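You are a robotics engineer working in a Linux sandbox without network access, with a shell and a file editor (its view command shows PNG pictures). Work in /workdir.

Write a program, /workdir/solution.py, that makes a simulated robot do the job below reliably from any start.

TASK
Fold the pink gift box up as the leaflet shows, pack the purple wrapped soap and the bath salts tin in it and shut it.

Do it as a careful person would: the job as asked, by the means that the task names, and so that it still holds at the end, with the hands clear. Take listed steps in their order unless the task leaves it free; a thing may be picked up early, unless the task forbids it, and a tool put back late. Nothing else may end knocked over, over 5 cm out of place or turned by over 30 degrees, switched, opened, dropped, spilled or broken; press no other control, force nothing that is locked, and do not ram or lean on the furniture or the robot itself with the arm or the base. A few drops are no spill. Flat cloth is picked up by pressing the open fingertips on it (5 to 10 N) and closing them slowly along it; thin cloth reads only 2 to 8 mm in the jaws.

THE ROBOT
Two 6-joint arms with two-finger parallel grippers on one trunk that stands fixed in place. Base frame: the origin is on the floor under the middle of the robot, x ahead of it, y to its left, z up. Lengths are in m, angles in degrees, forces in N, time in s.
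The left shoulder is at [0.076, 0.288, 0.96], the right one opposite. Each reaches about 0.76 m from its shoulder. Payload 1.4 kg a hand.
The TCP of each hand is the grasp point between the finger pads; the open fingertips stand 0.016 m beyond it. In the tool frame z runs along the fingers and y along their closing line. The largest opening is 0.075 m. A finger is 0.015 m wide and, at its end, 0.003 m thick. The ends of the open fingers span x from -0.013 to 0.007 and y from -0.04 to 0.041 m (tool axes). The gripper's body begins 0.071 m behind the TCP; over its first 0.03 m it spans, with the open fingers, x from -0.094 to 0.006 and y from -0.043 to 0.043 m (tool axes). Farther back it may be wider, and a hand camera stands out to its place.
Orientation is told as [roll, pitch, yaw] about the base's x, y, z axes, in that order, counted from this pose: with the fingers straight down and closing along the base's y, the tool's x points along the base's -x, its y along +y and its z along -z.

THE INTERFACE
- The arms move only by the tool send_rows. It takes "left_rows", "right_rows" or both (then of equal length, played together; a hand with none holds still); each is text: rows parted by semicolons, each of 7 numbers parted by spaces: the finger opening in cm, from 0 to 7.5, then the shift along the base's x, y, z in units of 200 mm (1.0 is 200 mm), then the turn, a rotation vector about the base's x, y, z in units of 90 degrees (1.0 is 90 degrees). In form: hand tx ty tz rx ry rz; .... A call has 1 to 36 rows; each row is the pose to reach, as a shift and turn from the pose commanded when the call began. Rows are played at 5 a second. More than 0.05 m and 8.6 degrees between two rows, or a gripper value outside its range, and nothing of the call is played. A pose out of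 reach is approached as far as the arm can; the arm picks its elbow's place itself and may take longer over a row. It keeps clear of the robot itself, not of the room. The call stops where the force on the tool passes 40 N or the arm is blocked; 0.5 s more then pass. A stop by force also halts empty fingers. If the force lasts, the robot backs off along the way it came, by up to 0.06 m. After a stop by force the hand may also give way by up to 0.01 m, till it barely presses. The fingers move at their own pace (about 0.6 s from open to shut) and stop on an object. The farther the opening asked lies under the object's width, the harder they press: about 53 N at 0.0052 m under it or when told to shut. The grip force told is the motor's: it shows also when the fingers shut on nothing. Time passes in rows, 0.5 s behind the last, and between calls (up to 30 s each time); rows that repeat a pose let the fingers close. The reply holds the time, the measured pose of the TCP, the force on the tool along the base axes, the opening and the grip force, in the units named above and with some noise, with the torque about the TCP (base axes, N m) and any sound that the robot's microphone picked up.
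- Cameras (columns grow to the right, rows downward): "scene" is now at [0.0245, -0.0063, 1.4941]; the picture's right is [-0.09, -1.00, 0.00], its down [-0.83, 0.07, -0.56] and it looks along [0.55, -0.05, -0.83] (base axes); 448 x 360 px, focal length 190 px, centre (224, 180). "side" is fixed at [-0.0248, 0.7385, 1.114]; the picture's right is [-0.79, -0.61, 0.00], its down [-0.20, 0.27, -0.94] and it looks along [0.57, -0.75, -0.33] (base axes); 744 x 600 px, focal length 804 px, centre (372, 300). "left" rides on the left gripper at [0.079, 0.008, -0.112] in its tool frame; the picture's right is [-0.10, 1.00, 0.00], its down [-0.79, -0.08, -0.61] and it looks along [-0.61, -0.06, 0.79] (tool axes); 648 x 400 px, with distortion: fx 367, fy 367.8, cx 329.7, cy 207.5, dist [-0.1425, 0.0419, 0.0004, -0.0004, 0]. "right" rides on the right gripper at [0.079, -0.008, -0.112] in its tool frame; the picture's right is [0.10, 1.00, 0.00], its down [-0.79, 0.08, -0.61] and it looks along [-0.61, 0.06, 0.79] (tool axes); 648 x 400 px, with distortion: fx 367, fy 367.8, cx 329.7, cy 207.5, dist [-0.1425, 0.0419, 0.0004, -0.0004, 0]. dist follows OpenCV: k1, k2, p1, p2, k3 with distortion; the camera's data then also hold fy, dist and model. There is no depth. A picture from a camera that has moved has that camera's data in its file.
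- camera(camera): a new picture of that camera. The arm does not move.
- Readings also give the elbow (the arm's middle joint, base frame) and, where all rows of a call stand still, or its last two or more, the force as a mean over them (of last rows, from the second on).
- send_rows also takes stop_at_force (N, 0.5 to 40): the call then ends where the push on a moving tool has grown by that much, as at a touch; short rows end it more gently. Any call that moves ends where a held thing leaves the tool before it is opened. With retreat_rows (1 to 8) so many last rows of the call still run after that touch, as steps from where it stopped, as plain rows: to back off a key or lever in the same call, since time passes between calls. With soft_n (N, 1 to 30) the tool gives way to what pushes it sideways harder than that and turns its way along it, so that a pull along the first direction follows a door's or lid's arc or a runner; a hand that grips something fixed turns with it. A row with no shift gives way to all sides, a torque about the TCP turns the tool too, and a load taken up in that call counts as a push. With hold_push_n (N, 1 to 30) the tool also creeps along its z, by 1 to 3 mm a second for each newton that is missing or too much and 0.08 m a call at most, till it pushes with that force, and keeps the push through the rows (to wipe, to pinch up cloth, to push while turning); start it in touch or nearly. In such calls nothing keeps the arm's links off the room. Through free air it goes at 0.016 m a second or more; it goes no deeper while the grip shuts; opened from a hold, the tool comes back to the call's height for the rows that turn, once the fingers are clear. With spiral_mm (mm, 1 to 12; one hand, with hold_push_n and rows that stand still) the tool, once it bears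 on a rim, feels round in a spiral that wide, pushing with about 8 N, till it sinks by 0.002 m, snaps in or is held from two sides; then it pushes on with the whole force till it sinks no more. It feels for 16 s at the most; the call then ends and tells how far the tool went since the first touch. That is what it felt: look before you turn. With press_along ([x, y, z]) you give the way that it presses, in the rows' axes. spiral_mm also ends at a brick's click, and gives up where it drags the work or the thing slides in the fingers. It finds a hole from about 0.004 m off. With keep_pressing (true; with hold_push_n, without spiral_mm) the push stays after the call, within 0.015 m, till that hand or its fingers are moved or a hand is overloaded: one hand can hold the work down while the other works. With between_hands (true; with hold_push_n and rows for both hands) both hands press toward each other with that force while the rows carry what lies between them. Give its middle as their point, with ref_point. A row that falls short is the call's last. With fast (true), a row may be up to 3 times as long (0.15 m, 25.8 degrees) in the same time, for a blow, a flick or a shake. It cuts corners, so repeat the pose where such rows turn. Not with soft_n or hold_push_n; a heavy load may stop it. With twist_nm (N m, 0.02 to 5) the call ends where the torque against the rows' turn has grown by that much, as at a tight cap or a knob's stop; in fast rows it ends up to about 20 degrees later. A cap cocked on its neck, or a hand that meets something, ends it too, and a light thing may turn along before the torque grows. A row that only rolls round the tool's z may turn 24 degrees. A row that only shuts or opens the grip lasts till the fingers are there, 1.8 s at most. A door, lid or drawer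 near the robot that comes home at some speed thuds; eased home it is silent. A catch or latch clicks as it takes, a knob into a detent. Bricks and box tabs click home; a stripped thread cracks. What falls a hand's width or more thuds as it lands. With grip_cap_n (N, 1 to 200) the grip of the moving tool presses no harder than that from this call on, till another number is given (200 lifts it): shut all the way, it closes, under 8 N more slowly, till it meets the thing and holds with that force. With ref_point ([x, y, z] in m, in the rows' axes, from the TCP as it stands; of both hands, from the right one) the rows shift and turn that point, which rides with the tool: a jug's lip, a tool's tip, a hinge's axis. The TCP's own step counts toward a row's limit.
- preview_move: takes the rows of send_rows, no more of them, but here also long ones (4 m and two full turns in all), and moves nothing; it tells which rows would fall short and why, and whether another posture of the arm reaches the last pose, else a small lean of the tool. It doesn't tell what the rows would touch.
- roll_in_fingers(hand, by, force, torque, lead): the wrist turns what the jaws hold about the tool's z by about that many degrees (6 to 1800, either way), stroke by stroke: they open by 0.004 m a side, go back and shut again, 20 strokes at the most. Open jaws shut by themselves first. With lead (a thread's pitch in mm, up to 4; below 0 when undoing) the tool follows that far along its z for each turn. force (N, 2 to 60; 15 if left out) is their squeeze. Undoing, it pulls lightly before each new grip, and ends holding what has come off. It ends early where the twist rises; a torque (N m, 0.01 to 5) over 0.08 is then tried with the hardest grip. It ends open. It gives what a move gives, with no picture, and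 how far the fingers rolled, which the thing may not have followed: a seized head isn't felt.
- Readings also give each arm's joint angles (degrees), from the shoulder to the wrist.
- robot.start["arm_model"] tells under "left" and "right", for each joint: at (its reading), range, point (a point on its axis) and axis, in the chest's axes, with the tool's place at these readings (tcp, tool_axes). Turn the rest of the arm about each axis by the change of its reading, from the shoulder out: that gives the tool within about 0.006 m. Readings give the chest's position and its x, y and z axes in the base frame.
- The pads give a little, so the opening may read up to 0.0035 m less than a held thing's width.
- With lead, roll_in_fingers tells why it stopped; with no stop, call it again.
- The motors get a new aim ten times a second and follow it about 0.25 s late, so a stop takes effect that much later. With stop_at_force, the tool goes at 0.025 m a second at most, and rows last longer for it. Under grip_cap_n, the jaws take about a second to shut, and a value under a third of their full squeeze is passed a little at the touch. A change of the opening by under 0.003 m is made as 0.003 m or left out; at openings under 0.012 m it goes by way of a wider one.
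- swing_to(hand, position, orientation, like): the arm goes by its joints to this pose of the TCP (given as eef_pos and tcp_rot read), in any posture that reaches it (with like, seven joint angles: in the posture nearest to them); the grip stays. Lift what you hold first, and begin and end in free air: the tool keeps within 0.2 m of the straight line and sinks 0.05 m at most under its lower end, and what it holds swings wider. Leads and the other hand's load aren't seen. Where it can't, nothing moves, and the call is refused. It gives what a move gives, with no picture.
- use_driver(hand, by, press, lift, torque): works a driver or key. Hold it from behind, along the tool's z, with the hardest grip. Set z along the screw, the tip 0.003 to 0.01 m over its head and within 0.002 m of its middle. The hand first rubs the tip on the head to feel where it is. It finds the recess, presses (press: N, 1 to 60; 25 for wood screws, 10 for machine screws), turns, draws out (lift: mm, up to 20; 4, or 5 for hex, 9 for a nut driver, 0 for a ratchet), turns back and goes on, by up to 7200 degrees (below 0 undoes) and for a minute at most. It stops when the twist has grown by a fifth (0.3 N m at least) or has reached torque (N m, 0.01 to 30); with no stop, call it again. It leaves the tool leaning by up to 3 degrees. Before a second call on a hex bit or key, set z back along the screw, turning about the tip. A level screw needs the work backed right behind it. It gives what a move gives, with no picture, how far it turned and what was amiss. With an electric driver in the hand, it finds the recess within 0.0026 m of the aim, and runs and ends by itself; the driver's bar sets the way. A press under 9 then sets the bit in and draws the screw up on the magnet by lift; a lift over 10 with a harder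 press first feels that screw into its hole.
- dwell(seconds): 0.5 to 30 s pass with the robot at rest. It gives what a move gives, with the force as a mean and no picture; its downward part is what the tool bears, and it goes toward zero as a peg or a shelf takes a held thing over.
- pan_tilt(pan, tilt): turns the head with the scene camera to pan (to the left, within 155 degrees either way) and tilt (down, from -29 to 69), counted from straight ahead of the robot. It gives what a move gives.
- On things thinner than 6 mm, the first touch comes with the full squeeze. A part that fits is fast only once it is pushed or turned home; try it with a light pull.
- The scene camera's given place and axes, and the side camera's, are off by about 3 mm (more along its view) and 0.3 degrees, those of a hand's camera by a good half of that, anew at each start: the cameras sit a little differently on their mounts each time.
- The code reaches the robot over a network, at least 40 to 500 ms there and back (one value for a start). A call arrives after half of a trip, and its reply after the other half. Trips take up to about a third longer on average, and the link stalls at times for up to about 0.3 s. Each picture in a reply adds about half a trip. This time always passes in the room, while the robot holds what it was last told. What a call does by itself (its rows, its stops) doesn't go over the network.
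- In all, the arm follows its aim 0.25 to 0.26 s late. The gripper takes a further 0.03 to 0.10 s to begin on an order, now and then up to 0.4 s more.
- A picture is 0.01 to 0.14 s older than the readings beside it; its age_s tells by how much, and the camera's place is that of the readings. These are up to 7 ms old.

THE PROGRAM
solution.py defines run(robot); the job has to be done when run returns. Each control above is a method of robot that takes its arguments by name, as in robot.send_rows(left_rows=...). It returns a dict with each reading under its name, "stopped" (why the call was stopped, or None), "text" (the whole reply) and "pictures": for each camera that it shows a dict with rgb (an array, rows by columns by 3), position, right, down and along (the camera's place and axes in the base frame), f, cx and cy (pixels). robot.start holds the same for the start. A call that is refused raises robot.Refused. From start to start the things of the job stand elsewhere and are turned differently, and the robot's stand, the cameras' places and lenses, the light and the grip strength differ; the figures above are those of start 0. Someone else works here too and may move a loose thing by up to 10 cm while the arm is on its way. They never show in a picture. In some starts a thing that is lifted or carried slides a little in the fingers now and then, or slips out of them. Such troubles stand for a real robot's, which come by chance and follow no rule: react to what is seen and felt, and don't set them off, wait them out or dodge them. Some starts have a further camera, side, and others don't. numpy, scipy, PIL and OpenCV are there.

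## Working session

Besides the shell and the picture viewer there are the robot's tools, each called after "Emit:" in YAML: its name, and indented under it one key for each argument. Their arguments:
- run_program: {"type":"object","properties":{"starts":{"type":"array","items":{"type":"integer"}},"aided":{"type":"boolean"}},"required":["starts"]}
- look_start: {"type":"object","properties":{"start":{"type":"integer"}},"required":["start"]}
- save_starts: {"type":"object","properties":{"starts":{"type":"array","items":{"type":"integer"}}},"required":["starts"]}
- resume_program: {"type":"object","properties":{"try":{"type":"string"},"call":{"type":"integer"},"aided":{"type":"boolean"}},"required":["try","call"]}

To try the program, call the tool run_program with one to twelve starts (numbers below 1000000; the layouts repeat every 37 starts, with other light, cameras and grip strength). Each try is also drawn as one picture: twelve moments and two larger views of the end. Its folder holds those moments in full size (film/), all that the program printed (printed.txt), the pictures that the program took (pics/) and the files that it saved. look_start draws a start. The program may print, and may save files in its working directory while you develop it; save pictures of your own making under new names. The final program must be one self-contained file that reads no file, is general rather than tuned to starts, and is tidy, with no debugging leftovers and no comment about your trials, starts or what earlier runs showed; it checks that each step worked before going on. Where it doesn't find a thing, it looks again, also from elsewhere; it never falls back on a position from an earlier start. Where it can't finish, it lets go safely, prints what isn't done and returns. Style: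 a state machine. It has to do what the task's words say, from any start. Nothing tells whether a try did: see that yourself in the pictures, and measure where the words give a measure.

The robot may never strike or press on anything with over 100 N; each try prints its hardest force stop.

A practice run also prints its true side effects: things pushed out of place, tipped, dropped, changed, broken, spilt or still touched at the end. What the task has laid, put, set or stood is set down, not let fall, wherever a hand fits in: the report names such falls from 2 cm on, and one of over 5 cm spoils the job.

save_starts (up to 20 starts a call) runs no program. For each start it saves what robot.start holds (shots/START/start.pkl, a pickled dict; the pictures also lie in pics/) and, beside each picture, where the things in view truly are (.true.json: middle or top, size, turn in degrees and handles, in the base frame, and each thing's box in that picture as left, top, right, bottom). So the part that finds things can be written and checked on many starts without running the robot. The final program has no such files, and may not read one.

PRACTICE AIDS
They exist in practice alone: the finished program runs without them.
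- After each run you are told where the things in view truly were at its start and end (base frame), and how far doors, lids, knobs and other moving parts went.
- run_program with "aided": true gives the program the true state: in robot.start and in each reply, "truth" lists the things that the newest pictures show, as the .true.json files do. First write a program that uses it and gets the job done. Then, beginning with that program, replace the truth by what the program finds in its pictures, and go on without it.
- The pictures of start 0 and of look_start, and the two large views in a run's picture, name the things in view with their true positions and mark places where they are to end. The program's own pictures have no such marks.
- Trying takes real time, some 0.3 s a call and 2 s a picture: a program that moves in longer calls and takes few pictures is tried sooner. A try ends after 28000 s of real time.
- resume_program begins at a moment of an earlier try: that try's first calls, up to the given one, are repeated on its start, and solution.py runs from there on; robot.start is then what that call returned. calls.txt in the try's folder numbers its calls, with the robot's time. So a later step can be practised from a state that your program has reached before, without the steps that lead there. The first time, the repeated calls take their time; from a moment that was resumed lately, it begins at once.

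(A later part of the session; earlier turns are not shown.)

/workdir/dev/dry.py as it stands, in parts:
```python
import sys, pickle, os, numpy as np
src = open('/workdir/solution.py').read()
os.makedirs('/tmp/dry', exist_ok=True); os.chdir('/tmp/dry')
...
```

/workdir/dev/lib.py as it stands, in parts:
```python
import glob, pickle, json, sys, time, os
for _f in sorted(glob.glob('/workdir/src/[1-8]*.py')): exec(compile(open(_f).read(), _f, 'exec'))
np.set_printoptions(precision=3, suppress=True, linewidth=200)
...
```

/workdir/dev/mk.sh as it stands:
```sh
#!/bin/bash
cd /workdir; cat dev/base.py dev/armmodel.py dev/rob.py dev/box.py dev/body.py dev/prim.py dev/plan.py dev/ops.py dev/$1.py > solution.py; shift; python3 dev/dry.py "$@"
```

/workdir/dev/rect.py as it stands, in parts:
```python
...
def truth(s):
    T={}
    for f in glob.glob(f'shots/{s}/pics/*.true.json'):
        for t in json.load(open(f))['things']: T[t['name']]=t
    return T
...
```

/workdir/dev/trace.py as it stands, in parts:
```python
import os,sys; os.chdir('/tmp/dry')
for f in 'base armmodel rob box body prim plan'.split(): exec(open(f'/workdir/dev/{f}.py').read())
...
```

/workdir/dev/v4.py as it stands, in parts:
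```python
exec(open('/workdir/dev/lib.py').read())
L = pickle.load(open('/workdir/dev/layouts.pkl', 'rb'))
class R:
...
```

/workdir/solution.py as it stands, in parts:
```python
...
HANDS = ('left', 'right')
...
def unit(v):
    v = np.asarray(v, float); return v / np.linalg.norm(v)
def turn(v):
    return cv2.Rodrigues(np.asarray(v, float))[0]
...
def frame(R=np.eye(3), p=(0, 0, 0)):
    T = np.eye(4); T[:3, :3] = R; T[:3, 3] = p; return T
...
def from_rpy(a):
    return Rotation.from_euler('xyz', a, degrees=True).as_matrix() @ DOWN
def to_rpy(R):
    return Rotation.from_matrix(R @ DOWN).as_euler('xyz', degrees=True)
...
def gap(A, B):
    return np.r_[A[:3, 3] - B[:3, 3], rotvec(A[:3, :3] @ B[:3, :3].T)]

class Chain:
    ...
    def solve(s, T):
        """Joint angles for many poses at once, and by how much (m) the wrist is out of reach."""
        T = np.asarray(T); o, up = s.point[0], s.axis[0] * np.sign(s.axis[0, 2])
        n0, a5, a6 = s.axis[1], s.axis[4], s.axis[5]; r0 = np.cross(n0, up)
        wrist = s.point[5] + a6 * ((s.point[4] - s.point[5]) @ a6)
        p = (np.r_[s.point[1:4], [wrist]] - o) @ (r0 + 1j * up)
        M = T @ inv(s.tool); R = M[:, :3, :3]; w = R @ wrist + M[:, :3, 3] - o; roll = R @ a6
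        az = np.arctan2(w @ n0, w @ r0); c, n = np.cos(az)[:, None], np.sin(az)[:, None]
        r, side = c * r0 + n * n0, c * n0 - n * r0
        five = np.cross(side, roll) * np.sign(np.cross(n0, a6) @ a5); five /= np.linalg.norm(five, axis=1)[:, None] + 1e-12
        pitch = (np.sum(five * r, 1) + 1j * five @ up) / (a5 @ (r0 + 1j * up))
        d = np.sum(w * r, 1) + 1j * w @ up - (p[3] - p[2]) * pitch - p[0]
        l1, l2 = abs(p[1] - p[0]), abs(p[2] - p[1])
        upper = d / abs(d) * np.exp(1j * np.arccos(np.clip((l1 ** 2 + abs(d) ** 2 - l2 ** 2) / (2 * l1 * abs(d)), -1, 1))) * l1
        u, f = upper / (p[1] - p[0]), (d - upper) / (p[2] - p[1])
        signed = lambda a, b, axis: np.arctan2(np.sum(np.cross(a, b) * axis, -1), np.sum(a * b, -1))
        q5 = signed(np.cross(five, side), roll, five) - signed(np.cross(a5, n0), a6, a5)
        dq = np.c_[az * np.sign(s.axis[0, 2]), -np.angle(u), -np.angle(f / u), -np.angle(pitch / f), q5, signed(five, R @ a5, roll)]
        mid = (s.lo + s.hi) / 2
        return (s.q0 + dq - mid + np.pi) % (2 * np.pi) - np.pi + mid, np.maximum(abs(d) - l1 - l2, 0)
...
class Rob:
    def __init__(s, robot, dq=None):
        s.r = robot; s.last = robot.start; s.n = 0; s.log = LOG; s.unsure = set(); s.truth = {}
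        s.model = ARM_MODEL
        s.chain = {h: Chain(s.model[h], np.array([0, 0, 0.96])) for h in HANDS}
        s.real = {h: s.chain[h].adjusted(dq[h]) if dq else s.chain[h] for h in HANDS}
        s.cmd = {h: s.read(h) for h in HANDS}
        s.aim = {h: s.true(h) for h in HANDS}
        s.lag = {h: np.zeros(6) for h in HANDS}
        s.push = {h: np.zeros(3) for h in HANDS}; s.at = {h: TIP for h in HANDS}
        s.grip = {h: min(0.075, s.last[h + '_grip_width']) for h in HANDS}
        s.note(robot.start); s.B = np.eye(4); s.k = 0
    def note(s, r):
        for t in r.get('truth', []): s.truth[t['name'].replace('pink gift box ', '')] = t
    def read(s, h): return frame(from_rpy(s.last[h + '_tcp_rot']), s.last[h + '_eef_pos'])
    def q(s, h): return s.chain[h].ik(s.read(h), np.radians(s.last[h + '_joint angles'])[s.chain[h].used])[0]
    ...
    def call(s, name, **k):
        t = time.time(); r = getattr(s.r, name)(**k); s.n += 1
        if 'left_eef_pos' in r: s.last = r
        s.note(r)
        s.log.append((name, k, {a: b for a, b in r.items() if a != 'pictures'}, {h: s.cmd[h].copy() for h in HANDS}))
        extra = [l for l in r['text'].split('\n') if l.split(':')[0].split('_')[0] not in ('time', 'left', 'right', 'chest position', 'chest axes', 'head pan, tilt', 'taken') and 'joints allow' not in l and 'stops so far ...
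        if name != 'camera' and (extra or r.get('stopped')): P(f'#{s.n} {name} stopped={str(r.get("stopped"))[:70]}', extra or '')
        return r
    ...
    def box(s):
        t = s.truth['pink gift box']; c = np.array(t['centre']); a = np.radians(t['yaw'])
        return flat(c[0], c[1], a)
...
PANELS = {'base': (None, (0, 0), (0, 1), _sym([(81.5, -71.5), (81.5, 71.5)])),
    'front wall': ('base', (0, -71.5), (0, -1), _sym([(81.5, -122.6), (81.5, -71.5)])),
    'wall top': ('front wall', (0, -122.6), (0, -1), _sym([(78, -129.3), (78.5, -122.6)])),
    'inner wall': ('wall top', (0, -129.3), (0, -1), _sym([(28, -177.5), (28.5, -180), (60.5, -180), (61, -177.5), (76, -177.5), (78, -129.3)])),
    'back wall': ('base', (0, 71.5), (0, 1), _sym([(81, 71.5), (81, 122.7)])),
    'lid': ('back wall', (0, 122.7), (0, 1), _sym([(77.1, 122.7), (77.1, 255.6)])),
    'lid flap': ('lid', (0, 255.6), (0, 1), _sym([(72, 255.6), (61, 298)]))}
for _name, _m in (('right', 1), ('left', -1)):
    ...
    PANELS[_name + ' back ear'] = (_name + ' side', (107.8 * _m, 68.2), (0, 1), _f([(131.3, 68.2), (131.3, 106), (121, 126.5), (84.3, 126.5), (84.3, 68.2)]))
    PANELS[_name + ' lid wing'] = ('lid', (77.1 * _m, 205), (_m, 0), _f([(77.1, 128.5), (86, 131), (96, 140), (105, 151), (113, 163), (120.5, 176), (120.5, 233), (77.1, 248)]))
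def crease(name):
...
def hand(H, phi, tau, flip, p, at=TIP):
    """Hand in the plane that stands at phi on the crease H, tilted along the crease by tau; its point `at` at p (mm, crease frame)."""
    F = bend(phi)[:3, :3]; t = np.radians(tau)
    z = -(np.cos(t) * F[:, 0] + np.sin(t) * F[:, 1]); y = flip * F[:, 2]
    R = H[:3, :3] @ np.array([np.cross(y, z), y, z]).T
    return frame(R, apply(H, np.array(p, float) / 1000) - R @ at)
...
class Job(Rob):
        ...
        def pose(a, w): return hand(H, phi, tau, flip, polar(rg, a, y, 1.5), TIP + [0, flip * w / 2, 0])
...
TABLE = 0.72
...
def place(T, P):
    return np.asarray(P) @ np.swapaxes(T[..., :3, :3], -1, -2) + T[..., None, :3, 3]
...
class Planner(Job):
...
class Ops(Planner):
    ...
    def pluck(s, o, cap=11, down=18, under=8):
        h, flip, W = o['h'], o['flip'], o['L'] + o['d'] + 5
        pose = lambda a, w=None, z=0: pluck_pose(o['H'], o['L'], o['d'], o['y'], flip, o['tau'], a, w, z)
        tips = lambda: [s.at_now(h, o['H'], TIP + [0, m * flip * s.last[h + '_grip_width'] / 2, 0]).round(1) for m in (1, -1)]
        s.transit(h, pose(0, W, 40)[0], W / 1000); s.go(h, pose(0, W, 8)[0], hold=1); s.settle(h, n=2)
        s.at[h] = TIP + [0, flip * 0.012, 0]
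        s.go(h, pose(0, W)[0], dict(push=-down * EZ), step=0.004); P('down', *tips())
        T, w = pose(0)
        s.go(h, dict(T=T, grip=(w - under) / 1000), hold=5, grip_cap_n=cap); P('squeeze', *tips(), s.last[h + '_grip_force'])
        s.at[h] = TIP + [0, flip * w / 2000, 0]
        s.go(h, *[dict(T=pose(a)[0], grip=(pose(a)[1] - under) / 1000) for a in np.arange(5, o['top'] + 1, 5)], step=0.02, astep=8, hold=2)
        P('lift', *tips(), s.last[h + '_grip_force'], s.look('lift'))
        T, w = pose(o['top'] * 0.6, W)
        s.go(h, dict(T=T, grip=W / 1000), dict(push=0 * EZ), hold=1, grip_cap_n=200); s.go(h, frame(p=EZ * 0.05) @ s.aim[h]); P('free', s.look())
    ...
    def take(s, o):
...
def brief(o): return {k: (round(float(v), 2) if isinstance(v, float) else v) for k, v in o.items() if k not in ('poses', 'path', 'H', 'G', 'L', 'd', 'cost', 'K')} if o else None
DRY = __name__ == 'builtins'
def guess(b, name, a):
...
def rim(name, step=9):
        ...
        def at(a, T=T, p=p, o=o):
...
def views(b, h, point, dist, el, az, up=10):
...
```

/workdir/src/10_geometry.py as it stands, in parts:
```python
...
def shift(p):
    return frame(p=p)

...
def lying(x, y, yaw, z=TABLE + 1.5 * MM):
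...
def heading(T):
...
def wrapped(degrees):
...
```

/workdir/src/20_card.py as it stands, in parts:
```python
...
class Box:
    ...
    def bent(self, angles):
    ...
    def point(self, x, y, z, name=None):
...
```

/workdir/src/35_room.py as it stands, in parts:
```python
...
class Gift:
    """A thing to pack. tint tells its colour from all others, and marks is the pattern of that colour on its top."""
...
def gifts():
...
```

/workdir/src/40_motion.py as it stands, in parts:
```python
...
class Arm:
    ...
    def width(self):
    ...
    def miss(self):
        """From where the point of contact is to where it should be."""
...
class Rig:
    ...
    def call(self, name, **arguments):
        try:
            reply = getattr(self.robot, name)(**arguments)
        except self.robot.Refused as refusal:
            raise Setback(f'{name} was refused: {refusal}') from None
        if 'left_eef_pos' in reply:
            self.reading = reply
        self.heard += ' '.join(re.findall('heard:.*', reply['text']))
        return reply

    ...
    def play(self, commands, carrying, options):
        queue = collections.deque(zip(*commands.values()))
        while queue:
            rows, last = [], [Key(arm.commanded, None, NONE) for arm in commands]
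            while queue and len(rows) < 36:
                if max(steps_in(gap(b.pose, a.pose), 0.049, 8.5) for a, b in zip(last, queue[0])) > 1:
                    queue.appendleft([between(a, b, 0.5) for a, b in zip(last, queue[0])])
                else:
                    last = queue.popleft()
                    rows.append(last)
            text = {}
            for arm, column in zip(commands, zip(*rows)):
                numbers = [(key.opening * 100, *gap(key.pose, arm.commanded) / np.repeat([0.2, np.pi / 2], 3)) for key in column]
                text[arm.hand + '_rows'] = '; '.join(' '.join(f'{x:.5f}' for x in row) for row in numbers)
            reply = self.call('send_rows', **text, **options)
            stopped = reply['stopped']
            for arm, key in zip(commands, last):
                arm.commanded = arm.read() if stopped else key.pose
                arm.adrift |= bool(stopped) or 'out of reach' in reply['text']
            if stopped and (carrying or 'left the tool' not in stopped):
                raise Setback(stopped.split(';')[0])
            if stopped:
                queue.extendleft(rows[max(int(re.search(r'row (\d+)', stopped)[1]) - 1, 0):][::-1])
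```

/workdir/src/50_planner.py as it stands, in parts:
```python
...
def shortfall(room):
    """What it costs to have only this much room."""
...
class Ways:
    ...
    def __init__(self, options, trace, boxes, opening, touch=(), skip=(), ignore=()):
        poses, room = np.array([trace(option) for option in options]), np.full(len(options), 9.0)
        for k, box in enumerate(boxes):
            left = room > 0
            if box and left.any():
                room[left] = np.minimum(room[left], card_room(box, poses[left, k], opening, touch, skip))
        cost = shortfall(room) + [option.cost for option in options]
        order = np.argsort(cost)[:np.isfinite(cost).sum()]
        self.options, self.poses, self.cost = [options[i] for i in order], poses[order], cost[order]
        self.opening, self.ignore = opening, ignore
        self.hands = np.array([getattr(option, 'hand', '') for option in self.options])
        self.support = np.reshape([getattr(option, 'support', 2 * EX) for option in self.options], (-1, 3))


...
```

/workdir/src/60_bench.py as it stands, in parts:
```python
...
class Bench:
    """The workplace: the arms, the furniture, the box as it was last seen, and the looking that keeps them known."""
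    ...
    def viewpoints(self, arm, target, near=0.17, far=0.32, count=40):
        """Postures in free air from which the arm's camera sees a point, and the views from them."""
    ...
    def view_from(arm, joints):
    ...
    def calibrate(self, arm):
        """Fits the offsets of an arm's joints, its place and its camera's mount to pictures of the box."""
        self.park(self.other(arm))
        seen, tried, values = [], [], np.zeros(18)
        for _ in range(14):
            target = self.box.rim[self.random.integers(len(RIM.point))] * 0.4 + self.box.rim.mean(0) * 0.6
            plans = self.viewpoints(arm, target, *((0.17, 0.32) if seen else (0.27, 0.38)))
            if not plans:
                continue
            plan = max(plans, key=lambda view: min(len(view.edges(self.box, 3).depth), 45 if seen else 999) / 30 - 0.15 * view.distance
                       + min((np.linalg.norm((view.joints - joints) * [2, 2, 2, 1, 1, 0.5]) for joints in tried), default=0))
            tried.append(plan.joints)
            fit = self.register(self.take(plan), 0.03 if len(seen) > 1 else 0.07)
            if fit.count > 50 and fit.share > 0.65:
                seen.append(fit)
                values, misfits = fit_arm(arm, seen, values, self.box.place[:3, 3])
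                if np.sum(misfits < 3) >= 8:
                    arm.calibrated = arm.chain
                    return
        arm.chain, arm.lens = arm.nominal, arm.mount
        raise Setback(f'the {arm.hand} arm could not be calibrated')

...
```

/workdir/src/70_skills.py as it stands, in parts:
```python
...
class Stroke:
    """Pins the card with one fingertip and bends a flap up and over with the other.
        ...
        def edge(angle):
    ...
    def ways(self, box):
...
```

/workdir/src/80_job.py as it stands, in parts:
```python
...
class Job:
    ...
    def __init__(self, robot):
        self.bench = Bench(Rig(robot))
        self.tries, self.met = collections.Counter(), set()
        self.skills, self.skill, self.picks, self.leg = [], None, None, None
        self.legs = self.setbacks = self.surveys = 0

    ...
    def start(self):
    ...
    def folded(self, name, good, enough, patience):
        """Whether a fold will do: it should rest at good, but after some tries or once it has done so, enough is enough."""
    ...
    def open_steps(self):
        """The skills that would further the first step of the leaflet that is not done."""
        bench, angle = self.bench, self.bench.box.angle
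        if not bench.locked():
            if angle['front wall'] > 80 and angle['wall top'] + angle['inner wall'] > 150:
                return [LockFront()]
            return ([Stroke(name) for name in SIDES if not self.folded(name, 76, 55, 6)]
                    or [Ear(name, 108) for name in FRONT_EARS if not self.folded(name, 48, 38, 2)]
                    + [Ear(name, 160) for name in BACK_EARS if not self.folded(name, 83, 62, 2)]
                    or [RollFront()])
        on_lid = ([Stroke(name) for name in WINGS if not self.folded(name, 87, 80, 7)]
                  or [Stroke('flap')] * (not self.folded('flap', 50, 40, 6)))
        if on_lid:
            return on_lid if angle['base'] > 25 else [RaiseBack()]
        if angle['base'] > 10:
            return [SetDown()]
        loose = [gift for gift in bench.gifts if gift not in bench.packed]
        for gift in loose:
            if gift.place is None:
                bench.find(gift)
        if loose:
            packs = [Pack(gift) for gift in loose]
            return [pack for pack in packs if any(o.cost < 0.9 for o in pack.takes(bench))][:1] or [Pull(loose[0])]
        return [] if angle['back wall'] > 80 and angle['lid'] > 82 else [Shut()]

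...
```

```bash
cd /workdir; cat > src/90_dev.py <<'EOF'


# ================================================================ development hooks
import base64, io, pickle, time, zlib, traceback, os
CONFIG = {}
#CONFIG#
DEV = SimpleNamespace(out=None, calls=0, truth={}, t=0, pics=0, job=None, cpu=0, views=[])
def P(*a):
    if DEV.out is None: DEV.out = open('out.txt', 'w')
    print(f'[{DEV.calls} t{DEV.t:.0f} c{time.process_time() - DEV.cpu:.0f}]', *a, file=DEV.out, flush=True)
def fm(v): return ','.join(str(int(round(x))) for x in v)
def short(n): return n.replace('pink gift box ', '').replace('lid wing', 'wing').replace('lid flap', 'flap')
def ab(k): return ''.join(w[0] for w in k.split()) if ' ' in k else k
def angles(A): return ' '.join(f'{ab(k)}={v:.0f}' for k, v in A.items() if abs(v) > 1.5)
def true_box():
    t = DEV.truth.get('pink gift box')
    if not t: return ''
    A = {short(k): v['now'] for k, v in DEV.truth.items() if k.startswith('pink gift box ') and 'now' in v}
    return f"{fm(np.array(t['centre']) * 1000)} yaw {t['yaw']:.1f} tilt {t.get('tilt', 0):.0f} " + angles({k: A[k] for k in PANELS if k in A})
def est_box(box): return f"{fm(box.point(0, 0, 0, 'base') * 1000)} yaw {wrapped(heading(box.place)):.1f} " + angles(box.angle)

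_call = Rig.call
def call(self, name, **k):
    try: r = _call(self, name, **k)
    except Setback as e: P('REFUSED', name, e); raise
    DEV.calls += 1; DEV.t = r.get('time', DEV.t)
    for t in r.get('truth') or []: DEV.truth[t['name']] = t
    if name == 'camera' and CONFIG.get('pics', 1):
        for c, p in r['pictures'].items(): cv2.imwrite(f'my_{DEV.calls:04d}_{c}.jpg', p['rgb'][..., ::-1], [cv2.IMWRITE_JPEG_QUALITY, 92])
    if r.get('stopped'): P('  stopped:', r['stopped'][:90])
    if 'heard' in r['text']: P('  ', re.findall('heard:.*', r['text']))
    if 'out of reach' in r['text']: P('   out of reach')
    return r
Rig.call = call

_move = Rig.move
def move(self, keys, **k):
    f = sys._getframe(1)
    while f.f_code.co_name in ('go', 'move'): f = f.f_back
    try: _move(self, keys, **k)
    finally:
        if CONFIG.get('moves', 1) and f.f_code.co_name not in ('travel',):
            for a in keys:
                P(f"    {f.f_code.co_name}:{f.f_lineno} {a.hand[0]} miss {fm(a.miss() * 1000)} w {a.width() * 1000:.1f} push {fm(a.push)} F {fm(self.reading[a.hand + '_force'])}",
                  true_box() if CONFIG.get('moves', 1) > 1 else '')
import sys
Rig.move = move

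def traced(cls, name, before=None, after=None):
    old = getattr(cls, name)
    def new(self, *a, **k):
        if before: before(self, *a, **k)
        r = old(self, *a, **k)
        if after: after(self, r, *a, **k)
        return r
    new.__name__ = name
    setattr(cls, name, new)

def light(view):
    v = copy.copy(view); v.__dict__.pop('odds', None); v.__dict__.pop('arm', None)
    return dict(pose=v.pose, f=v.f, centre=v.centre, size=v.size, clear=cv2.imencode('.png', v.clear)[1], jpg=cv2.imencode('.jpg', v.rgb[..., ::-1], [cv2.IMWRITE_JPEG_QUALITY, 96])[1])
def keep(kind, bench, views, **more):
    if CONFIG.get('pics', 1):
        pickle.dump(dict(views=[light(v) for v in views], place=bench.box.place, angle=bench.box.angle, fixed=bench.fixed, unsure=bench.unsure,
                         guesses=[g.angle for g in bench.guesses], truth=DEV.truth, **more), open(f'v_{DEV.calls:04d}_{kind}.pkl', 'wb'))
def fit_text(f): return f'n {f.count}/{f.expected} share {f.share:.2f} score {f.score:.0f} missed {[ab(m) for m in f.missed]}'
def explained(b, f, views):
    P('  explain', len(views), fit_text(f), '|', est_box(f.box))
    keep('look', b, views, fit=(f.box.place, f.box.angle, [v.pose for v in f.views]))
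traced(Bench, 'explain', None, explained)
traced(Bench, 'look', None, lambda b, r: (P('SEEN ', est_box(b.box)), P('TRUE ', true_box())))
traced(Bench, 'register', None, lambda b, f, v, reach: (P('  register', fit_text(f), fm(gap(f.views[0].pose, v.pose) * np.repeat([1000, 57.3], 3))),
                                                      keep('reg', b, [v], fit=(f.box.place, f.box.angle, [u.pose for u in f.views]))))
traced(Bench, 'survey', None, lambda b, r, pan: P('SURVEY', est_box(b.box), '| true', true_box(), '| edge', fm(b.planner.edge[:2, 3] * 1000),
       {k: fm(t.pose[:3, 3] * 1000) for k, t in b.planner.things.items()}))
traced(Bench, 'find', None, lambda b, r, g: P('FOUND', g.name, fm(g.place[:3, 3] * 1000), round(heading(g.place)), 'packed' * (g in b.packed),
       '| true', [(fm(np.array(t['centre']) * 1000), t.get('yaw')) for k, t in DEV.truth.items() if k == g.name]))
_fit_arm = fit_arm
def fit_arm(arm, fits, values, centre):
    v, m = _fit_arm(arm, fits, values, centre)
    P('  cal', arm.hand, np.degrees(v[:6]).round(1), 'moved', fm(v[12:15] * 1000), np.degrees(v[15:]).round(1), 'misfit', m.round(1)); return v, m
_refine = refine
def refine(views, box, *a):
    f = _refine(views, box, *a)
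    if sys._getframe(1).f_code.co_name == 'glance':
        P('  glance', fit_text(f), 'view', (gap(f.views[0].pose, views[0].pose) * np.repeat([1000, 57.3], 3)).round(1), 'box', fm(gap(f.box.place, box.place)[:2] * 1000))
        keep('glance', DEV.job.bench, views, fit=(f.box.place, f.box.angle, [u.pose for u in f.views]))
    return f
def option(o): return o.arm.hand + ' ' + ' '.join(f'{k}={v:.2f}' if isinstance(v, float) else f'{k}={v}' for k, v in vars(o).items() if np.isscalar(v))
def chose(j, r):
    if r.__name__ == 'carry': P('== CARRY for', j.skill.label, option(j.leg), '->', est_box(j.bench.box.at(j.leg.moves[-1] @ j.bench.box.place))[:24])
    elif r.__name__ == 'work': P('== WORK', j.skill.label, ' | '.join(map(option, j.picks)))
    else: P('==', r.__name__)

class Saver(pickle.Pickler):
    def persistent_id(self, o):
        if o is DEV.job.bench.rig.robot: return 'robot'
        if isinstance(o, type) and globals().get(o.__name__) is o and o.__module__ == Box.__module__: return 'class ' + o.__name__
        if callable(o) and getattr(o, '__name__', '') == '<lambda>': return 'tint %d' % [g.tint for g in DEV.job.bench.gifts].index(o)
        if isinstance(o, np.ndarray) and o.size > 200000 and (o.ndim == 3 or o.dtype == np.float32): return 'none'
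        if o is DEV.job.bench.rig.reading: return 'reading'
class Loader(pickle.Unpickler):
    def persistent_load(self, k):
        return {'robot': DEV.robot, 'none': None, 'reading': DEV.robot.start}[k] if ' ' not in k else globals()[k[6:]] if k[0] == 'c' else gifts()[int(k[5:])].tint
class Stop(BaseException): pass
def choosing(j):
    if CONFIG.get('save', 1):
        b = io.BytesIO(); Saver(b).dump((j, DEV.calls, DEV.truth)); open(f'state_{DEV.calls:04d}.bin', 'wb').write(zlib.compress(b.getvalue()))
    if any(s.label.endswith(w) for w in CONFIG.get('until', []) for s in j.open_steps()) or DEV.t > CONFIG.get('time', 1e9) + DEV.t0: raise Stop
traced(Job, 'choose', choosing, chose)
_print = print
def print(*a, **k):
    if 'file' not in k: P('PRINT', *a)
    _print(*a, **k)

def run(robot):
    DEV.cpu, DEV.robot, DEV.t0 = time.process_time(), robot, robot.start.get('time', 0)
    try:
        if 'state' in CONFIG:
            DEV.job, DEV.calls, DEV.truth = Loader(io.BytesIO(zlib.decompress(base64.b64decode(CONFIG['state'])))).load()
            DEV.job.start = DEV.job.choose
            exec(CONFIG.get('patch', ''), globals(), dict(job=DEV.job, bench=DEV.job.bench))
        else:
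            for t in robot.start.get('truth') or []: DEV.truth[t['name']] = t
            DEV.job = Job(robot)
        DEV.job.run()
    except Stop: P('STOP')
    except Exception: P('CRASH', traceback.format_exc()); _print('CRASH', traceback.format_exc()[-300:])
    P('END', true_box(), dict(DEV.job.tries), 'setbacks', DEV.job.setbacks)
EOF
cat > dev/build.py <<'EOF'
"""build.py [final] [key=value ...] [state=run/state_N.bin]"""
import sys, glob, base64, ast
final = 'final' in sys.argv[1:]
text = '\n\n'.join(open(f).read().strip('\n') + '\n' for f in sorted(glob.glob('/workdir/src/[1-8]*.py')))
if not final:
    cfg = {}
    for a in sys.argv[1:]:
        k, v = a.split('=', 1)
        if k == 'state':
            r, n = v.split(':'); v = base64.b64encode(open(glob.glob(f'/workdir/runs/{r}_*/state_{int(n):04d}.bin')[0], 'rb').read()).decode()
        elif k == 'until': v = v.split(',')
        elif k != 'patch': v = ast.literal_eval(v)
        cfg[k] = v
    text += open('/workdir/src/90_dev.py').read().replace('#CONFIG#', f'CONFIG = {cfg!r}')
compile(text, 'solution.py', 'exec'); open('/workdir/solution.py', 'w').write(text); print(len(text.splitlines()), 'lines')
EOF
cat > dev/dry2.py <<'EOF'
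"""Dry run: perfect robot, perfect eyes. dry2.py layouts..."""
import sys, os, glob, pickle, json
text = '\n\n'.join(open(f).read().strip('\n') + '\n' for f in sorted(glob.glob('/workdir/src/[1-9]*.py'))).replace('#CONFIG#', "CONFIG = dict(pics=0, save=0, moves=0)")
os.makedirs('/tmp/dry', exist_ok=True); open('/tmp/dry/sol%d.py' % os.getpid(), 'w').write(text)
exec(compile(text, '/tmp/dry/sol%d.py' % os.getpid(), 'exec'))
LAY = pickle.load(open('/workdir/dev/layouts.pkl', 'rb'))
class Fake:
    class Refused(Exception): pass
    def __init__(s, start):
        s.start = dict(start); s.st = {k: v for k, v in start.items() if k not in ('pictures',)}; s.pics = start['pictures']
        s.T = {h: frame(from_rpy(start[h + '_tcp_rot']), start[h + '_eef_pos']) for h in HANDS}; s.rows = 0; s.held = 0
    def put(s, h, T):
        s.T[h] = T; s.st[h + '_eef_pos'] = T[:3, 3].tolist(); s.st[h + '_tcp_rot'] = to_rpy(T[:3, :3]).tolist()
    def reply(s, t=0): s.st['time'] += t + 0.8; return {**s.st, 'stopped': None, 'text': 'heard: click' if isinstance(DEV.job and DEV.job.skill, LockFront) and t == 0.6000000000000001 * 0 + s.mark else ''}
    mark = -1
    def send_rows(s, left_rows=None, right_rows=None, **k):
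        for h, rows in (('left', left_rows), ('right', right_rows)):
            if not rows: continue
            A = s.T[h]; n = len(rows.split(';')); assert n <= 36
            for r in rows.split(';'):
                v = np.array(r.split(), float); T = frame(turn(v[4:] * np.pi / 2) @ A[:3, :3], A[:3, 3] + v[1:4] * 0.2); d = gap(T, s.T[h])
                assert np.linalg.norm(d[:3]) <= 0.05 and np.degrees(np.linalg.norm(d[3:])) <= 8.6 and 0 <= v[0] <= 7.5, ('row', h, d, v)
                s.put(h, T); s.st[h + '_grip_width'] = v[0] / 100; s.rows += 1
                if k.get('grip_cap_n') in (15, 40) and isinstance(DEV.job.skill, Pack): s.held = DEV.job.skill.gift.size[1]
                if k.get('grip_cap_n') == 200: s.held = 0
                s.st[h + '_grip_width'] = max(s.held, v[0] / 100)
        return s.reply(n * 0.2)
    def swing_to(s, hand, position, orientation, **k): s.put(hand, frame(from_rpy(orientation), position)); return s.reply(2)
    def dwell(s, seconds): return s.reply(seconds)
    def pan_tilt(s, **k): return s.reply()
def survey(b, pan):
    t = L['truth']['pink gift box']; g = [L['truth'].get(x.name) for x in b.gifts]
    tray = L['tray'] if K not in (1, 21) else lying(*(np.array(g[0]['centre'][:2]) + g[1]['centre'][:2]) / 2, g[0]['yaw'] + 90, TABLE)
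    b.planner, b.box = Planner(b.rig, L['table'], L['leaflet'] if K != 26 else L['table'] @ shift((0.38, 0, 0)), tray), b.box.at(lying(*t['centre'][:2], t['yaw']))
def look(b):
    if isinstance(DEV.job.skill, LockFront): b.clicks = 2
    b.box = b.box.bent(b.fixed); b.unsure, b.guesses = {}, []; P('SEEN', est_box(b.box))
    plans = [v for a in b.arms.values() if a.calibrated for v in b.viewpoints(a, b.box.rim.mean(0), count=10)]
    if not plans: P('NO VIEW')
    else: b.take(min(plans, key=lambda v: v.distance))
def calibrate(b, arm): arm.calibrated = arm.chain
def gfind(g, views, near, reach):
    if g.place is not None: return g.place
    if g.name in TRUE: return TRUE[g.name]
    t = L['truth'][g.name]; return lying(*t['centre'][:2], t['yaw'], TABLE + 0.003 + g.size[2])
_find = Bench.find
def find(b, g):
    if g.place is not None: TRUE[g.name] = g.place
    if isinstance(DEV.job.skill, Pull) and b.hunted: TRUE[g.name] = shift(-unit(g.place[:3, 3] * [1, 1, 0]) * 0.05) @ g.place
    _find(b, g)
def picture(arm): return Bench.view_from(arm, arm.goal)
Bench.survey, Bench.look, Bench.calibrate, Bench.glance, Gift.find, Arm.picture, Bench.find = survey, look, calibrate, lambda b, a: None, gfind, picture, find
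_print = lambda *a, **k: __builtins__.print(*a, **k) if 'file' in k else None
for K in map(int, [a for a in sys.argv[1:] if a.isdigit()]):
    L = LAY[K]; os.makedirs(f'/tmp/dry/{K}', exist_ok=True); os.chdir(f'/tmp/dry/{K}'); DEV.out = None; DEV.calls = 0; DEV.job = None; TRUE = {}
    f = Fake(pickle.load(open(f'/workdir/shots/{K}/start.pkl', 'rb')))
    if 'prof' in sys.argv:
        import cProfile, pstats; cProfile.run('run(f)', '/tmp/dry/prof'); pstats.Stats('/tmp/dry/prof').sort_stats('cumtime').print_stats(35)
    else: run(f)
    lines = open('out.txt').read().splitlines()
    __builtins__.print(K, f"edge {L['table'][0, 3]:.2f} yaw {L['truth']['pink gift box']['yaw']:.0f}", lines[-1].split(']')[0][:40], 'carries', sum('CARRY' in l for l in lines), 'works', sum('WORK' in l for l in lines),
                       [l.split('PRINT ')[1][:60] for l in lines if 'PRINT' in l][-4:], 'CRASH' * any('CRASH' in l for l in lines), flush=True)
EOF
export OMP_NUM_THREADS=1 OPENBLAS_NUM_THREADS=1; timeout 550 python3 dev/dry2.py 0; cut -c1-200 /tmp/dry/0/out.txt | head -100
```

```text
0 edge 0.31 yaw -14 [12 t30 c0 carries 0 works 1 [] CRASH
[2 t6 c0] SEEN 462,98,721 yaw -14.0 
[3 t10 c0] == WORK fold the left side left flip=1 tilt=0 y=0 most=35 cost=0.01
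[11 t28 c0] SEEN 462,98,721 yaw -14.0 ls=11
[12 t30 c0] CRASH Traceback (most recent call last):
  File "/tmp/dry/sol9114.py", line 2262, in run
    DEV.job.run()
    ~~~~~~~~~~~^^
  File "/tmp/dry/sol9114.py", line 2003, in run
    state = state()
  File "/tmp/dry/sol9114.py", line 2189, in new
    r = old(self, *a, **k)
  File "/tmp/dry/sol9114.py", line 2076, in choose
    plans = skill.plans(bench)
  File "/tmp/dry/sol9114.py", line 1562, in plans
    return [[self.ways(box)]] + [[self.ways(box.bent({self.name: 45}))]] * (box.angle[self.name] < 35)
                                ~~~~~~~~~~~~~~~~~~~~~~~~~~~~~~~~~~~~~~~~~^~~~~~~~~~~~~~~~~~~~~~~~~~~~~
TypeError: can't multiply sequence by non-int of type 'numpy.bool'

[12 t30 c0] END  {'fold the left side': 1} setbacks 0
```

```bash
cd /workdir; python3 - <<'EOF'
import re
p='src/70_skills.py'; s=open(p).read()
s=s.replace("""        return [[self.ways(box)]] + [[self.ways(box.bent({self.name: 45}))]] * (box.angle[self.name] < 35)""",
"""        later = [box.bent({self.name: 45})] if box.angle[self.name] < 35 else []
        return [[self.ways(state)] for state in (box, *later)]""")
open(p,'w').write(s)
p='src/80_job.py'; s=open(p).read()
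s=s.replace("""                  or [Stroke('flap')] * (not self.folded('flap', 50, 40, 6)))""","""                  or [Stroke(name) for name in ['flap'] if not self.folded(name, 50, 40, 6)])""")
open(p,'w').write(s)
EOF
export OMP_NUM_THREADS=1 OPENBLAS_NUM_THREADS=1; timeout 550 python3 dev/dry2.py 0; cut -c1-200 /tmp/dry/0/out.txt | head -100
```

```text
0 edge 0.31 yaw -14 [357 t1140 c14 carries 4 works 28 [] CRASH
[2 t6 c0] SEEN 462,98,721 yaw -14.0 
[3 t10 c0] == WORK fold the left side left flip=1 tilt=0 y=0 most=35 cost=0.01
[11 t28 c0] SEEN 462,98,721 yaw -14.0 ls=11
[12 t30 c0] == WORK fold the left side right flip=-1 tilt=30 y=40 most=42 cost=0.67
[13 t36 c1] == WORK fold the left side right flip=-1 tilt=30 y=40 most=42 cost=0.67
[21 t58 c1] SEEN 462,98,721 yaw -14.0 ls=31
[22 t60 c1] == WORK fold the left side right flip=-1 tilt=30 y=0 most=35 cost=0.58
[30 t78 c1] SEEN 462,98,721 yaw -14.0 ls=40
[31 t81 c1] == WORK fold the left side left flip=-1 tilt=0 y=0 most=28 cost=0.22
[42 t130 c1] SEEN 462,98,721 yaw -14.0 ls=78
[43 t134 c2] == CARRY for fold the right side left side=left side flip=1 tilt=-0.00 y=-0.00 cost=0.00 -> 432,138,721 yaw 1.0 ls=7
[50 t150 c2] SEEN 432,138,721 yaw 1.0 ls=78
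[51 t154 c2] == WORK fold the right side left flip=-1 tilt=0 y=0 most=35 cost=0.03
[59 t174 c2] SEEN 432,138,721 yaw 1.0 rs=11 ls=78
[60 t177 c2] == WORK fold the right side left flip=-1 tilt=0 y=0 most=42 cost=0.08
[68 t197 c2] SEEN 432,138,721 yaw 1.0 rs=31 ls=78
[69 t201 c3] == WORK fold the right side left flip=-1 tilt=0 y=0 most=42 cost=0.08
[77 t223 c3] SEEN 432,138,721 yaw 1.0 rs=43 ls=78
[78 t226 c3] == WORK fold the right side left flip=-1 tilt=0 y=0 most=35 cost=0.03
[87 t262 c3] SEEN 432,138,721 yaw 1.0 rs=78 ls=78
[88 t264 c4] == CARRY for fold the right back ear left side=left side flip=1 tilt=-0.00 y=-0.00 cost=0.00 -> 432,138,721 yaw 31.0 rs=
[95 t280 c4] SEEN 432,138,721 yaw 31.0 rs=78 ls=78
[96 t283 c4] == WORK fold the right back ear left flip=-1 tilt=-85.00 y=-3.00 cost=0.04 | right side=left side flip=1 tilt=-0.00 y=25.00 cost=0.04
[112 t342 c4] SEEN 432,138,721 yaw 31.0 rs=78 rbe=88 ls=78
[113 t347 c4] == WORK fold the left front ear right flip=1 tilt=-85.00 y=-3.00 cost=0.03 | left side=right side flip=-1 tilt=20.00 y=20.00 cost=0.10
[129 t404 c4] SEEN 432,138,721 yaw 31.0 rs=78 rbe=88 ls=78 lfe=59
[130 t406 c6] == CARRY for fold the right front ear right side=left side flip=1 tilt=-0.00 y=-0.00 cost=0.00 -> 432,-22,721 yaw 91.0 rs=
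[138 t430 c6] SEEN 432,-22,721 yaw 91.0 rs=78 rbe=88 ls=78 lfe=59
[139 t433 c6] == WORK fold the right front ear left flip=-1 tilt=105.00 y=3.00 cost=0.20 | right side=left side flip=1 tilt=-0.00 y=25.00 cost=0.00
[154 t483 c6] SEEN 432,-22,721 yaw 91.0 rs=78 rfe=59 rbe=88 ls=78 lfe=59
[155 t485 c8] == CARRY for fold the left back ear left side=right side flip=-1 tilt=20.00 y=0.00 cost=0.10 -> 402,58,721 yaw 1.0 rs=78
[163 t510 c8] SEEN 402,58,721 yaw 1.0 rs=78 rfe=59 rbe=88 ls=78 lfe=59
[165 t521 c8] == WORK fold the left back ear left flip=-1 tilt=85.00 y=3.00 cost=0.12 | right side=right side flip=1 tilt=-40.00 y=-25.00 cost=0.24
[182 t588 c8] SEEN 402,58,721 yaw 1.0 rs=78 rfe=59 rbe=88 ls=78 lfe=59 lbe=88
[183 t590 c8] == WORK roll the front wall in right flip=1 tilt=-30 y=-15 cost=0.54 | left side=right side flip=1 tilt=20.00 y=20.00 cost=0.16
[206 t647 c9] SEEN 410,55,721 yaw 0.7 fw=90 wt=73 iw=105 rs=88 rfe=88 rbe=88 ls=88 lfe=88 lbe=88
[208 t657 c9] == WORK click the front wall home right flip=1 tilt=0 y=0 cost=0.05
[228 t700 c9] SEEN 410,55,721 yaw 0.7 fw=90 wt=90 iw=90 rs=88 rfe=88 rbe=88 ls=88 lfe=88 lbe=88
[229 t703 c11] == WORK fold the back wall up right cost=0.26 | left cost=0.04
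[243 t772 c11] SEEN 410,80,776 yaw 0.7 base=50 fw=90 wt=85 iw=94 rs=89 rfe=90 rbe=88 ls=89 lfe=90 lbe=88
[244 t775 c11] == WORK fold the right wing left flip=1 tilt=0 y=0 most=35 cost=0.00
[253 t799 c11] SEEN 410,80,776 yaw 0.7 base=50 fw=90 wt=85 iw=94 rs=89 rfe=90 rbe=88 rw=11 ls=89 lfe=90 lbe=88
[254 t802 c12] == WORK fold the right wing left flip=1 tilt=0 y=0 most=42 cost=0.07
[262 t824 c12] SEEN 410,80,776 yaw 0.7 base=50 fw=90 wt=85 iw=94 rs=89 rfe=90 rbe=88 rw=36 ls=89 lfe=90 lbe=88
[263 t827 c12] == WORK fold the right wing left flip=1 tilt=0 y=0 most=35 cost=0.02
[272 t866 c12] SEEN 410,80,776 yaw 0.7 base=50 fw=90 wt=85 iw=94 rs=89 rfe=90 rbe=88 rw=86 ls=89 lfe=90 lbe=88
[273 t869 c12] == WORK fold the right wing left flip=1 tilt=0 y=0 most=35 cost=0.03
[282 t906 c12] SEEN 410,80,776 yaw 0.7 base=50 fw=90 wt=85 iw=94 rs=89 rfe=90 rbe=88 rw=95 ls=89 lfe=90 lbe=88
[283 t909 c12] == WORK fold the left wing left flip=1 tilt=0 y=0 most=35 cost=0.00
[291 t930 c12] SEEN 410,80,776 yaw 0.7 base=50 fw=90 wt=85 iw=94 rs=89 rfe=90 rbe=88 rw=95 ls=89 lfe=90 lbe=88 lw=11
[292 t933 c12] == WORK fold the left wing left flip=-1 tilt=0 y=0 most=42 cost=0.11
[300 t956 c13] SEEN 410,80,776 yaw 0.7 base=50 fw=90 wt=85 iw=94 rs=89 rfe=90 rbe=88 rw=95 ls=89 lfe=90 lbe=88 lw=36
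[301 t959 c13] == WORK fold the left wing left flip=-1 tilt=0 y=0 most=35 cost=0.03
[310 t996 c13] SEEN 410,80,776 yaw 0.7 base=50 fw=90 wt=85 iw=94 rs=89 rfe=90 rbe=88 rw=95 ls=89 lfe=90 lbe=88 lw=86
[311 t999 c13] == WORK fold the left wing left flip=-1 tilt=0 y=0 most=28 cost=0.06
[320 t1034 c13] SEEN 410,80,776 yaw 0.7 base=50 fw=90 wt=85 iw=94 rs=89 rfe=90 rbe=88 rw=95 ls=89 lfe=90 lbe=88 lw=95
[321 t1037 c13] == WORK fold the flap left flip=-1 tilt=0 y=0 most=35 cost=0.00
[329 t1055 c13] SEEN 410,80,776 yaw 0.7 base=50 fw=90 wt=85 iw=94 flap=11 rs=89 rfe=90 rbe=88 rw=95 ls=89 lfe=90 lbe=88 lw=95
[330 t1059 c13] == WORK fold the flap left flip=-1 tilt=0 y=20 most=42 cost=0.13
[338 t1079 c13] SEEN 410,80,776 yaw 0.7 base=50 fw=90 wt=85 iw=94 flap=37 rs=89 rfe=90 rbe=88 rw=95 ls=89 lfe=90 lbe=88 lw=95
[339 t1082 c13] == WORK fold the flap left flip=-1 tilt=0 y=0 most=35 cost=0.01
[348 t1118 c13] SEEN 410,80,776 yaw 0.7 base=50 fw=90 wt=85 iw=94 flap=62 rs=89 rfe=90 rbe=88 rw=95 ls=89 lfe=90 lbe=88 lw=95
[349 t1121 c14] == WORK stand the box on its base left side=left side flip=1 tilt=15.00 y=-0.00 cost=0.12
[356 t1139 c14] SEEN 410,55,721 yaw 0.7 fw=90 wt=85 iw=94 bw=50 flap=62 rs=89 rfe=90 rbe=88 rw=95 ls=89 lfe=90 lbe=88 lw=95
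[357 t1140 c14] CRASH Traceback (most recent call last):
  File "/tmp/dry/sol9134.py", line 2263, in run
    DEV.job.run()
    ~~~~~~~~~~~^^
  File "/tmp/dry/sol9134.py", line 2004, in run
    state = state()
  File "/tmp/dry/sol9134.py", line 2190, in new
    r = old(self, *a, **k)
  File "/tmp/dry/sol9134.py", line 2068, in choose
    self.skills = self.open_steps()
                  ~~~~~~~~~~~~~~~^^
  File "/tmp/dry/sol9134.py", line 2060, in open_steps
    bench.find(gift)
    ~~~~~~~~~~^^^^^^
  File "/workdir/dev/dry2.py", line 50, in find
    _find(b, g)
    ~~~~~^^^^^^
  File "/tmp/dry/sol9134.py", line 2190, in new
    r = old(self, *a, **k)
  File "/tmp/dry/sol9134.py", line 1201, in find
    spots = [gift.place[:3, 3]] * (gift.place is not None) + [things['tray'].pose[:3, 3], self.box.place[:3, 3]]
             ~~~~~~~~~~^^^^^^^
TypeError: 'NoneType' object is not subscriptable

[357 t1140 c14] END  {'fold the left side': 4, 'fold the right side': 4, 'fold the right back ear': 1, 'fold the left front ear': 1, 'fold the right front ear': 1, 'fold the left back ear': 1, 'roll t
```

```bash
cd /workdir; python3 - <<'EOF'
p='src/60_bench.py'; s=open(p).read()
s=s.replace("""        spots = [gift.place[:3, 3]] * (gift.place is not None) + [things['tray'].pose[:3, 3], self.box.place[:3, 3]]
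""","""        spots = [place[:3, 3] for place in (gift.place, things['tray'].pose, self.box.place) if place is not None]
""")
open(p,'w').write(s)
p='src/50_planner.py'; s=open(p).read()
s=s.replace("""        cost = shortfall(room) + [option.cost for option in options]
""","""        cost = shortfall(room) + np.array([option.cost for option in options])
""")
open(p,'w').write(s)
EOF
export OMP_NUM_THREADS=1 OPENBLAS_NUM_THREADS=1; (timeout 560 python3 dev/dry2.py 0 2 4 6 8 10 12 14 16 18 > /tmp/dry/a.txt 2>&1 &  timeout 560 python3 dev/dry2.py 1 3 5 7 9 11 13 15 17 > /tmp/dry/b.txt 2>&1; wait); cat /tmp/dry/a.txt /tmp/dry/b.txt | cut -c1-260; tail -22 /tmp/dry/0/out.txt | cut -c1-200
```

```text
0 edge 0.31 yaw -14 [423 t1367 c18 carries 4 works 31 ['The box is folded, packed and shut.'] 
2 edge 0.26 yaw -176 [432 t1360 c26 carries 5 works 31 ['The box is folded, packed and shut.'] 
4 edge 0.36 yaw 147 [450 t1427 c31 carries 7 works 31 ['The box is folded, packed and shut.'] 
6 edge 0.21 yaw -150 [432 t1384 c27 carries 5 works 31 ['The box is folded, packed and shut.'] 
8 edge 0.21 yaw 175 [445 t1402 c31 carries 7 works 31 ['The box is folded, packed and shut.'] 
10 edge 0.26 yaw -180 [441 t1409 c24 carries 5 works 32 ['The box is folded, packed and shut.'] 
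12 edge 0.26 yaw 2 [425 t1365 c21 carries 4 works 31 ['The box is folded, packed and shut.'] 
14 edge 0.36 yaw 174 [455 t1483 c25 carries 6 works 32 ['The box is folded, packed and shut.'] 
16 edge 0.36 yaw 162 [466 t1480 c27 carries 9 works 31 ['The box is folded, packed and shut.'] 
18 edge 0.21 yaw -160 [448 t1430 c29 carries 7 works 31 ['The box is folded, packed and shut.'] 
1 edge 0.26 yaw 168 [437 t1386 c25 carries 5 works 32 ['The box is folded, packed and shut.'] 
3 edge 0.25 yaw -148 [432 t1389 c25 carries 5 works 31 ['The box is folded, packed and shut.'] 
5 edge 0.32 yaw 163 [441 t1378 c37 carries 6 works 32 ['The box is folded, packed and shut.'] 
7 edge 0.35 yaw 33 [429 t1365 c20 carries 5 works 31 ['The box is folded, packed and shut.'] 
9 edge 0.26 yaw 172 [448 t1408 c27 carries 6 works 32 ['The box is folded, packed and shut.'] 
11 edge 0.30 yaw -4 [450 t1412 c24 carries 7 works 31 ['The box is folded, packed and shut.'] 
13 edge 0.26 yaw -167 [446 t1413 c26 carries 6 works 31 ['The box is folded, packed and shut.'] 
15 edge 0.31 yaw 145 [456 t1468 c29 carries 8 works 31 ['The box is folded, packed and shut.'] 
17 edge 0.21 yaw 15 [427 t1392 c29 carries 5 works 31 ['The box is folded, packed and shut.'] 
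[321 t1037 c13] == WORK fold the flap left flip=-1 tilt=0 y=0 most=35 cost=0.00
[329 t1055 c13] SEEN 410,80,776 yaw 0.7 base=50 fw=90 wt=85 iw=94 flap=11 rs=89 rfe=90 rbe=88 rw=95 ls=89 lfe=90 lbe=88 lw=95
[330 t1059 c13] == WORK fold the flap left flip=-1 tilt=0 y=20 most=42 cost=0.13
[338 t1079 c13] SEEN 410,80,776 yaw 0.7 base=50 fw=90 wt=85 iw=94 flap=37 rs=89 rfe=90 rbe=88 rw=95 ls=89 lfe=90 lbe=88 lw=95
[339 t1082 c13] == WORK fold the flap left flip=-1 tilt=0 y=0 most=35 cost=0.01
[348 t1118 c13] SEEN 410,80,776 yaw 0.7 base=50 fw=90 wt=85 iw=94 flap=62 rs=89 rfe=90 rbe=88 rw=95 ls=89 lfe=90 lbe=88 lw=95
[349 t1121 c13] == WORK stand the box on its base left side=left side flip=1 tilt=15.00 y=-0.00 cost=0.12
[356 t1139 c13] SEEN 410,55,721 yaw 0.7 fw=90 wt=85 iw=94 bw=50 flap=62 rs=89 rfe=90 rbe=88 rw=95 ls=89 lfe=90 lbe=88 lw=95
[358 t1145 c14] FOUND purple wrapped soap 556,-250,743 -80  | true []
[360 t1152 c14] FOUND bath salts tin 470,-258,744 -84  | true []
[360 t1152 c16] == WORK pack the purple wrapped soap right roll=180 lean=-12 cant=-6 cost=1.55 hand=right half=1 end=90
[374 t1195 c16] SEEN 410,55,721 yaw 0.7 fw=90 wt=85 iw=94 bw=50 flap=62 rs=89 rfe=90 rbe=88 rw=95 ls=89 lfe=90 lbe=88 lw=95
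[376 t1202 c16] FOUND purple wrapped soap 441,60,744 91 packed | true []
[376 t1202 c17] == WORK pack the bath salts tin right roll=80 lean=0 cant=0 cost=0.04 hand=right half=-1.00 end=0
[388 t1232 c17] SEEN 410,55,721 yaw 0.7 fw=90 wt=85 iw=94 bw=50 flap=62 rs=89 rfe=90 rbe=88 rw=95 ls=89 lfe=90 lbe=88 lw=95
[390 t1237 c17] FOUND bath salts tin 374,59,745 1 packed | true []
[390 t1237 c17] == WORK shut the lid right cost=0.16 | left flip=-1 tilt=0 y=0 cost=0.00
[417 t1324 c18] SEEN 410,55,721 yaw 0.7 fw=90 wt=85 iw=94 bw=89 lid=91 flap=87 rs=89 rfe=90 rbe=88 rw=95 ls=89 lfe=90 lbe=88 lw=95
[418 t1326 c18] == finish
[421 t1358 c18] SEEN 410,55,721 yaw 0.7 fw=90 wt=85 iw=94 bw=89 lid=91 flap=87 rs=89 rfe=90 rbe=88 rw=95 ls=89 lfe=90 lbe=88 lw=95
[423 t1367 c18] PRINT The box is folded, packed and shut.
[423 t1367 c18] END  {'fold the left side': 4, 'fold the right side': 4, 'fold the right back ear': 1, 'fold the left front ear': 1, 'fold the right front ear': 1, 'fold the left back ear': 1, 'roll t
```

```bash
cd /workdir; python3 dev/build.py until="ear" time=700; export OMP_NUM_THREADS=1 OPENBLAS_NUM_THREADS=1; (timeout 560 python3 dev/dry2.py $(seq 19 36) > /tmp/dry/a.txt 2>&1 &)
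```

```text
2266 lines
```

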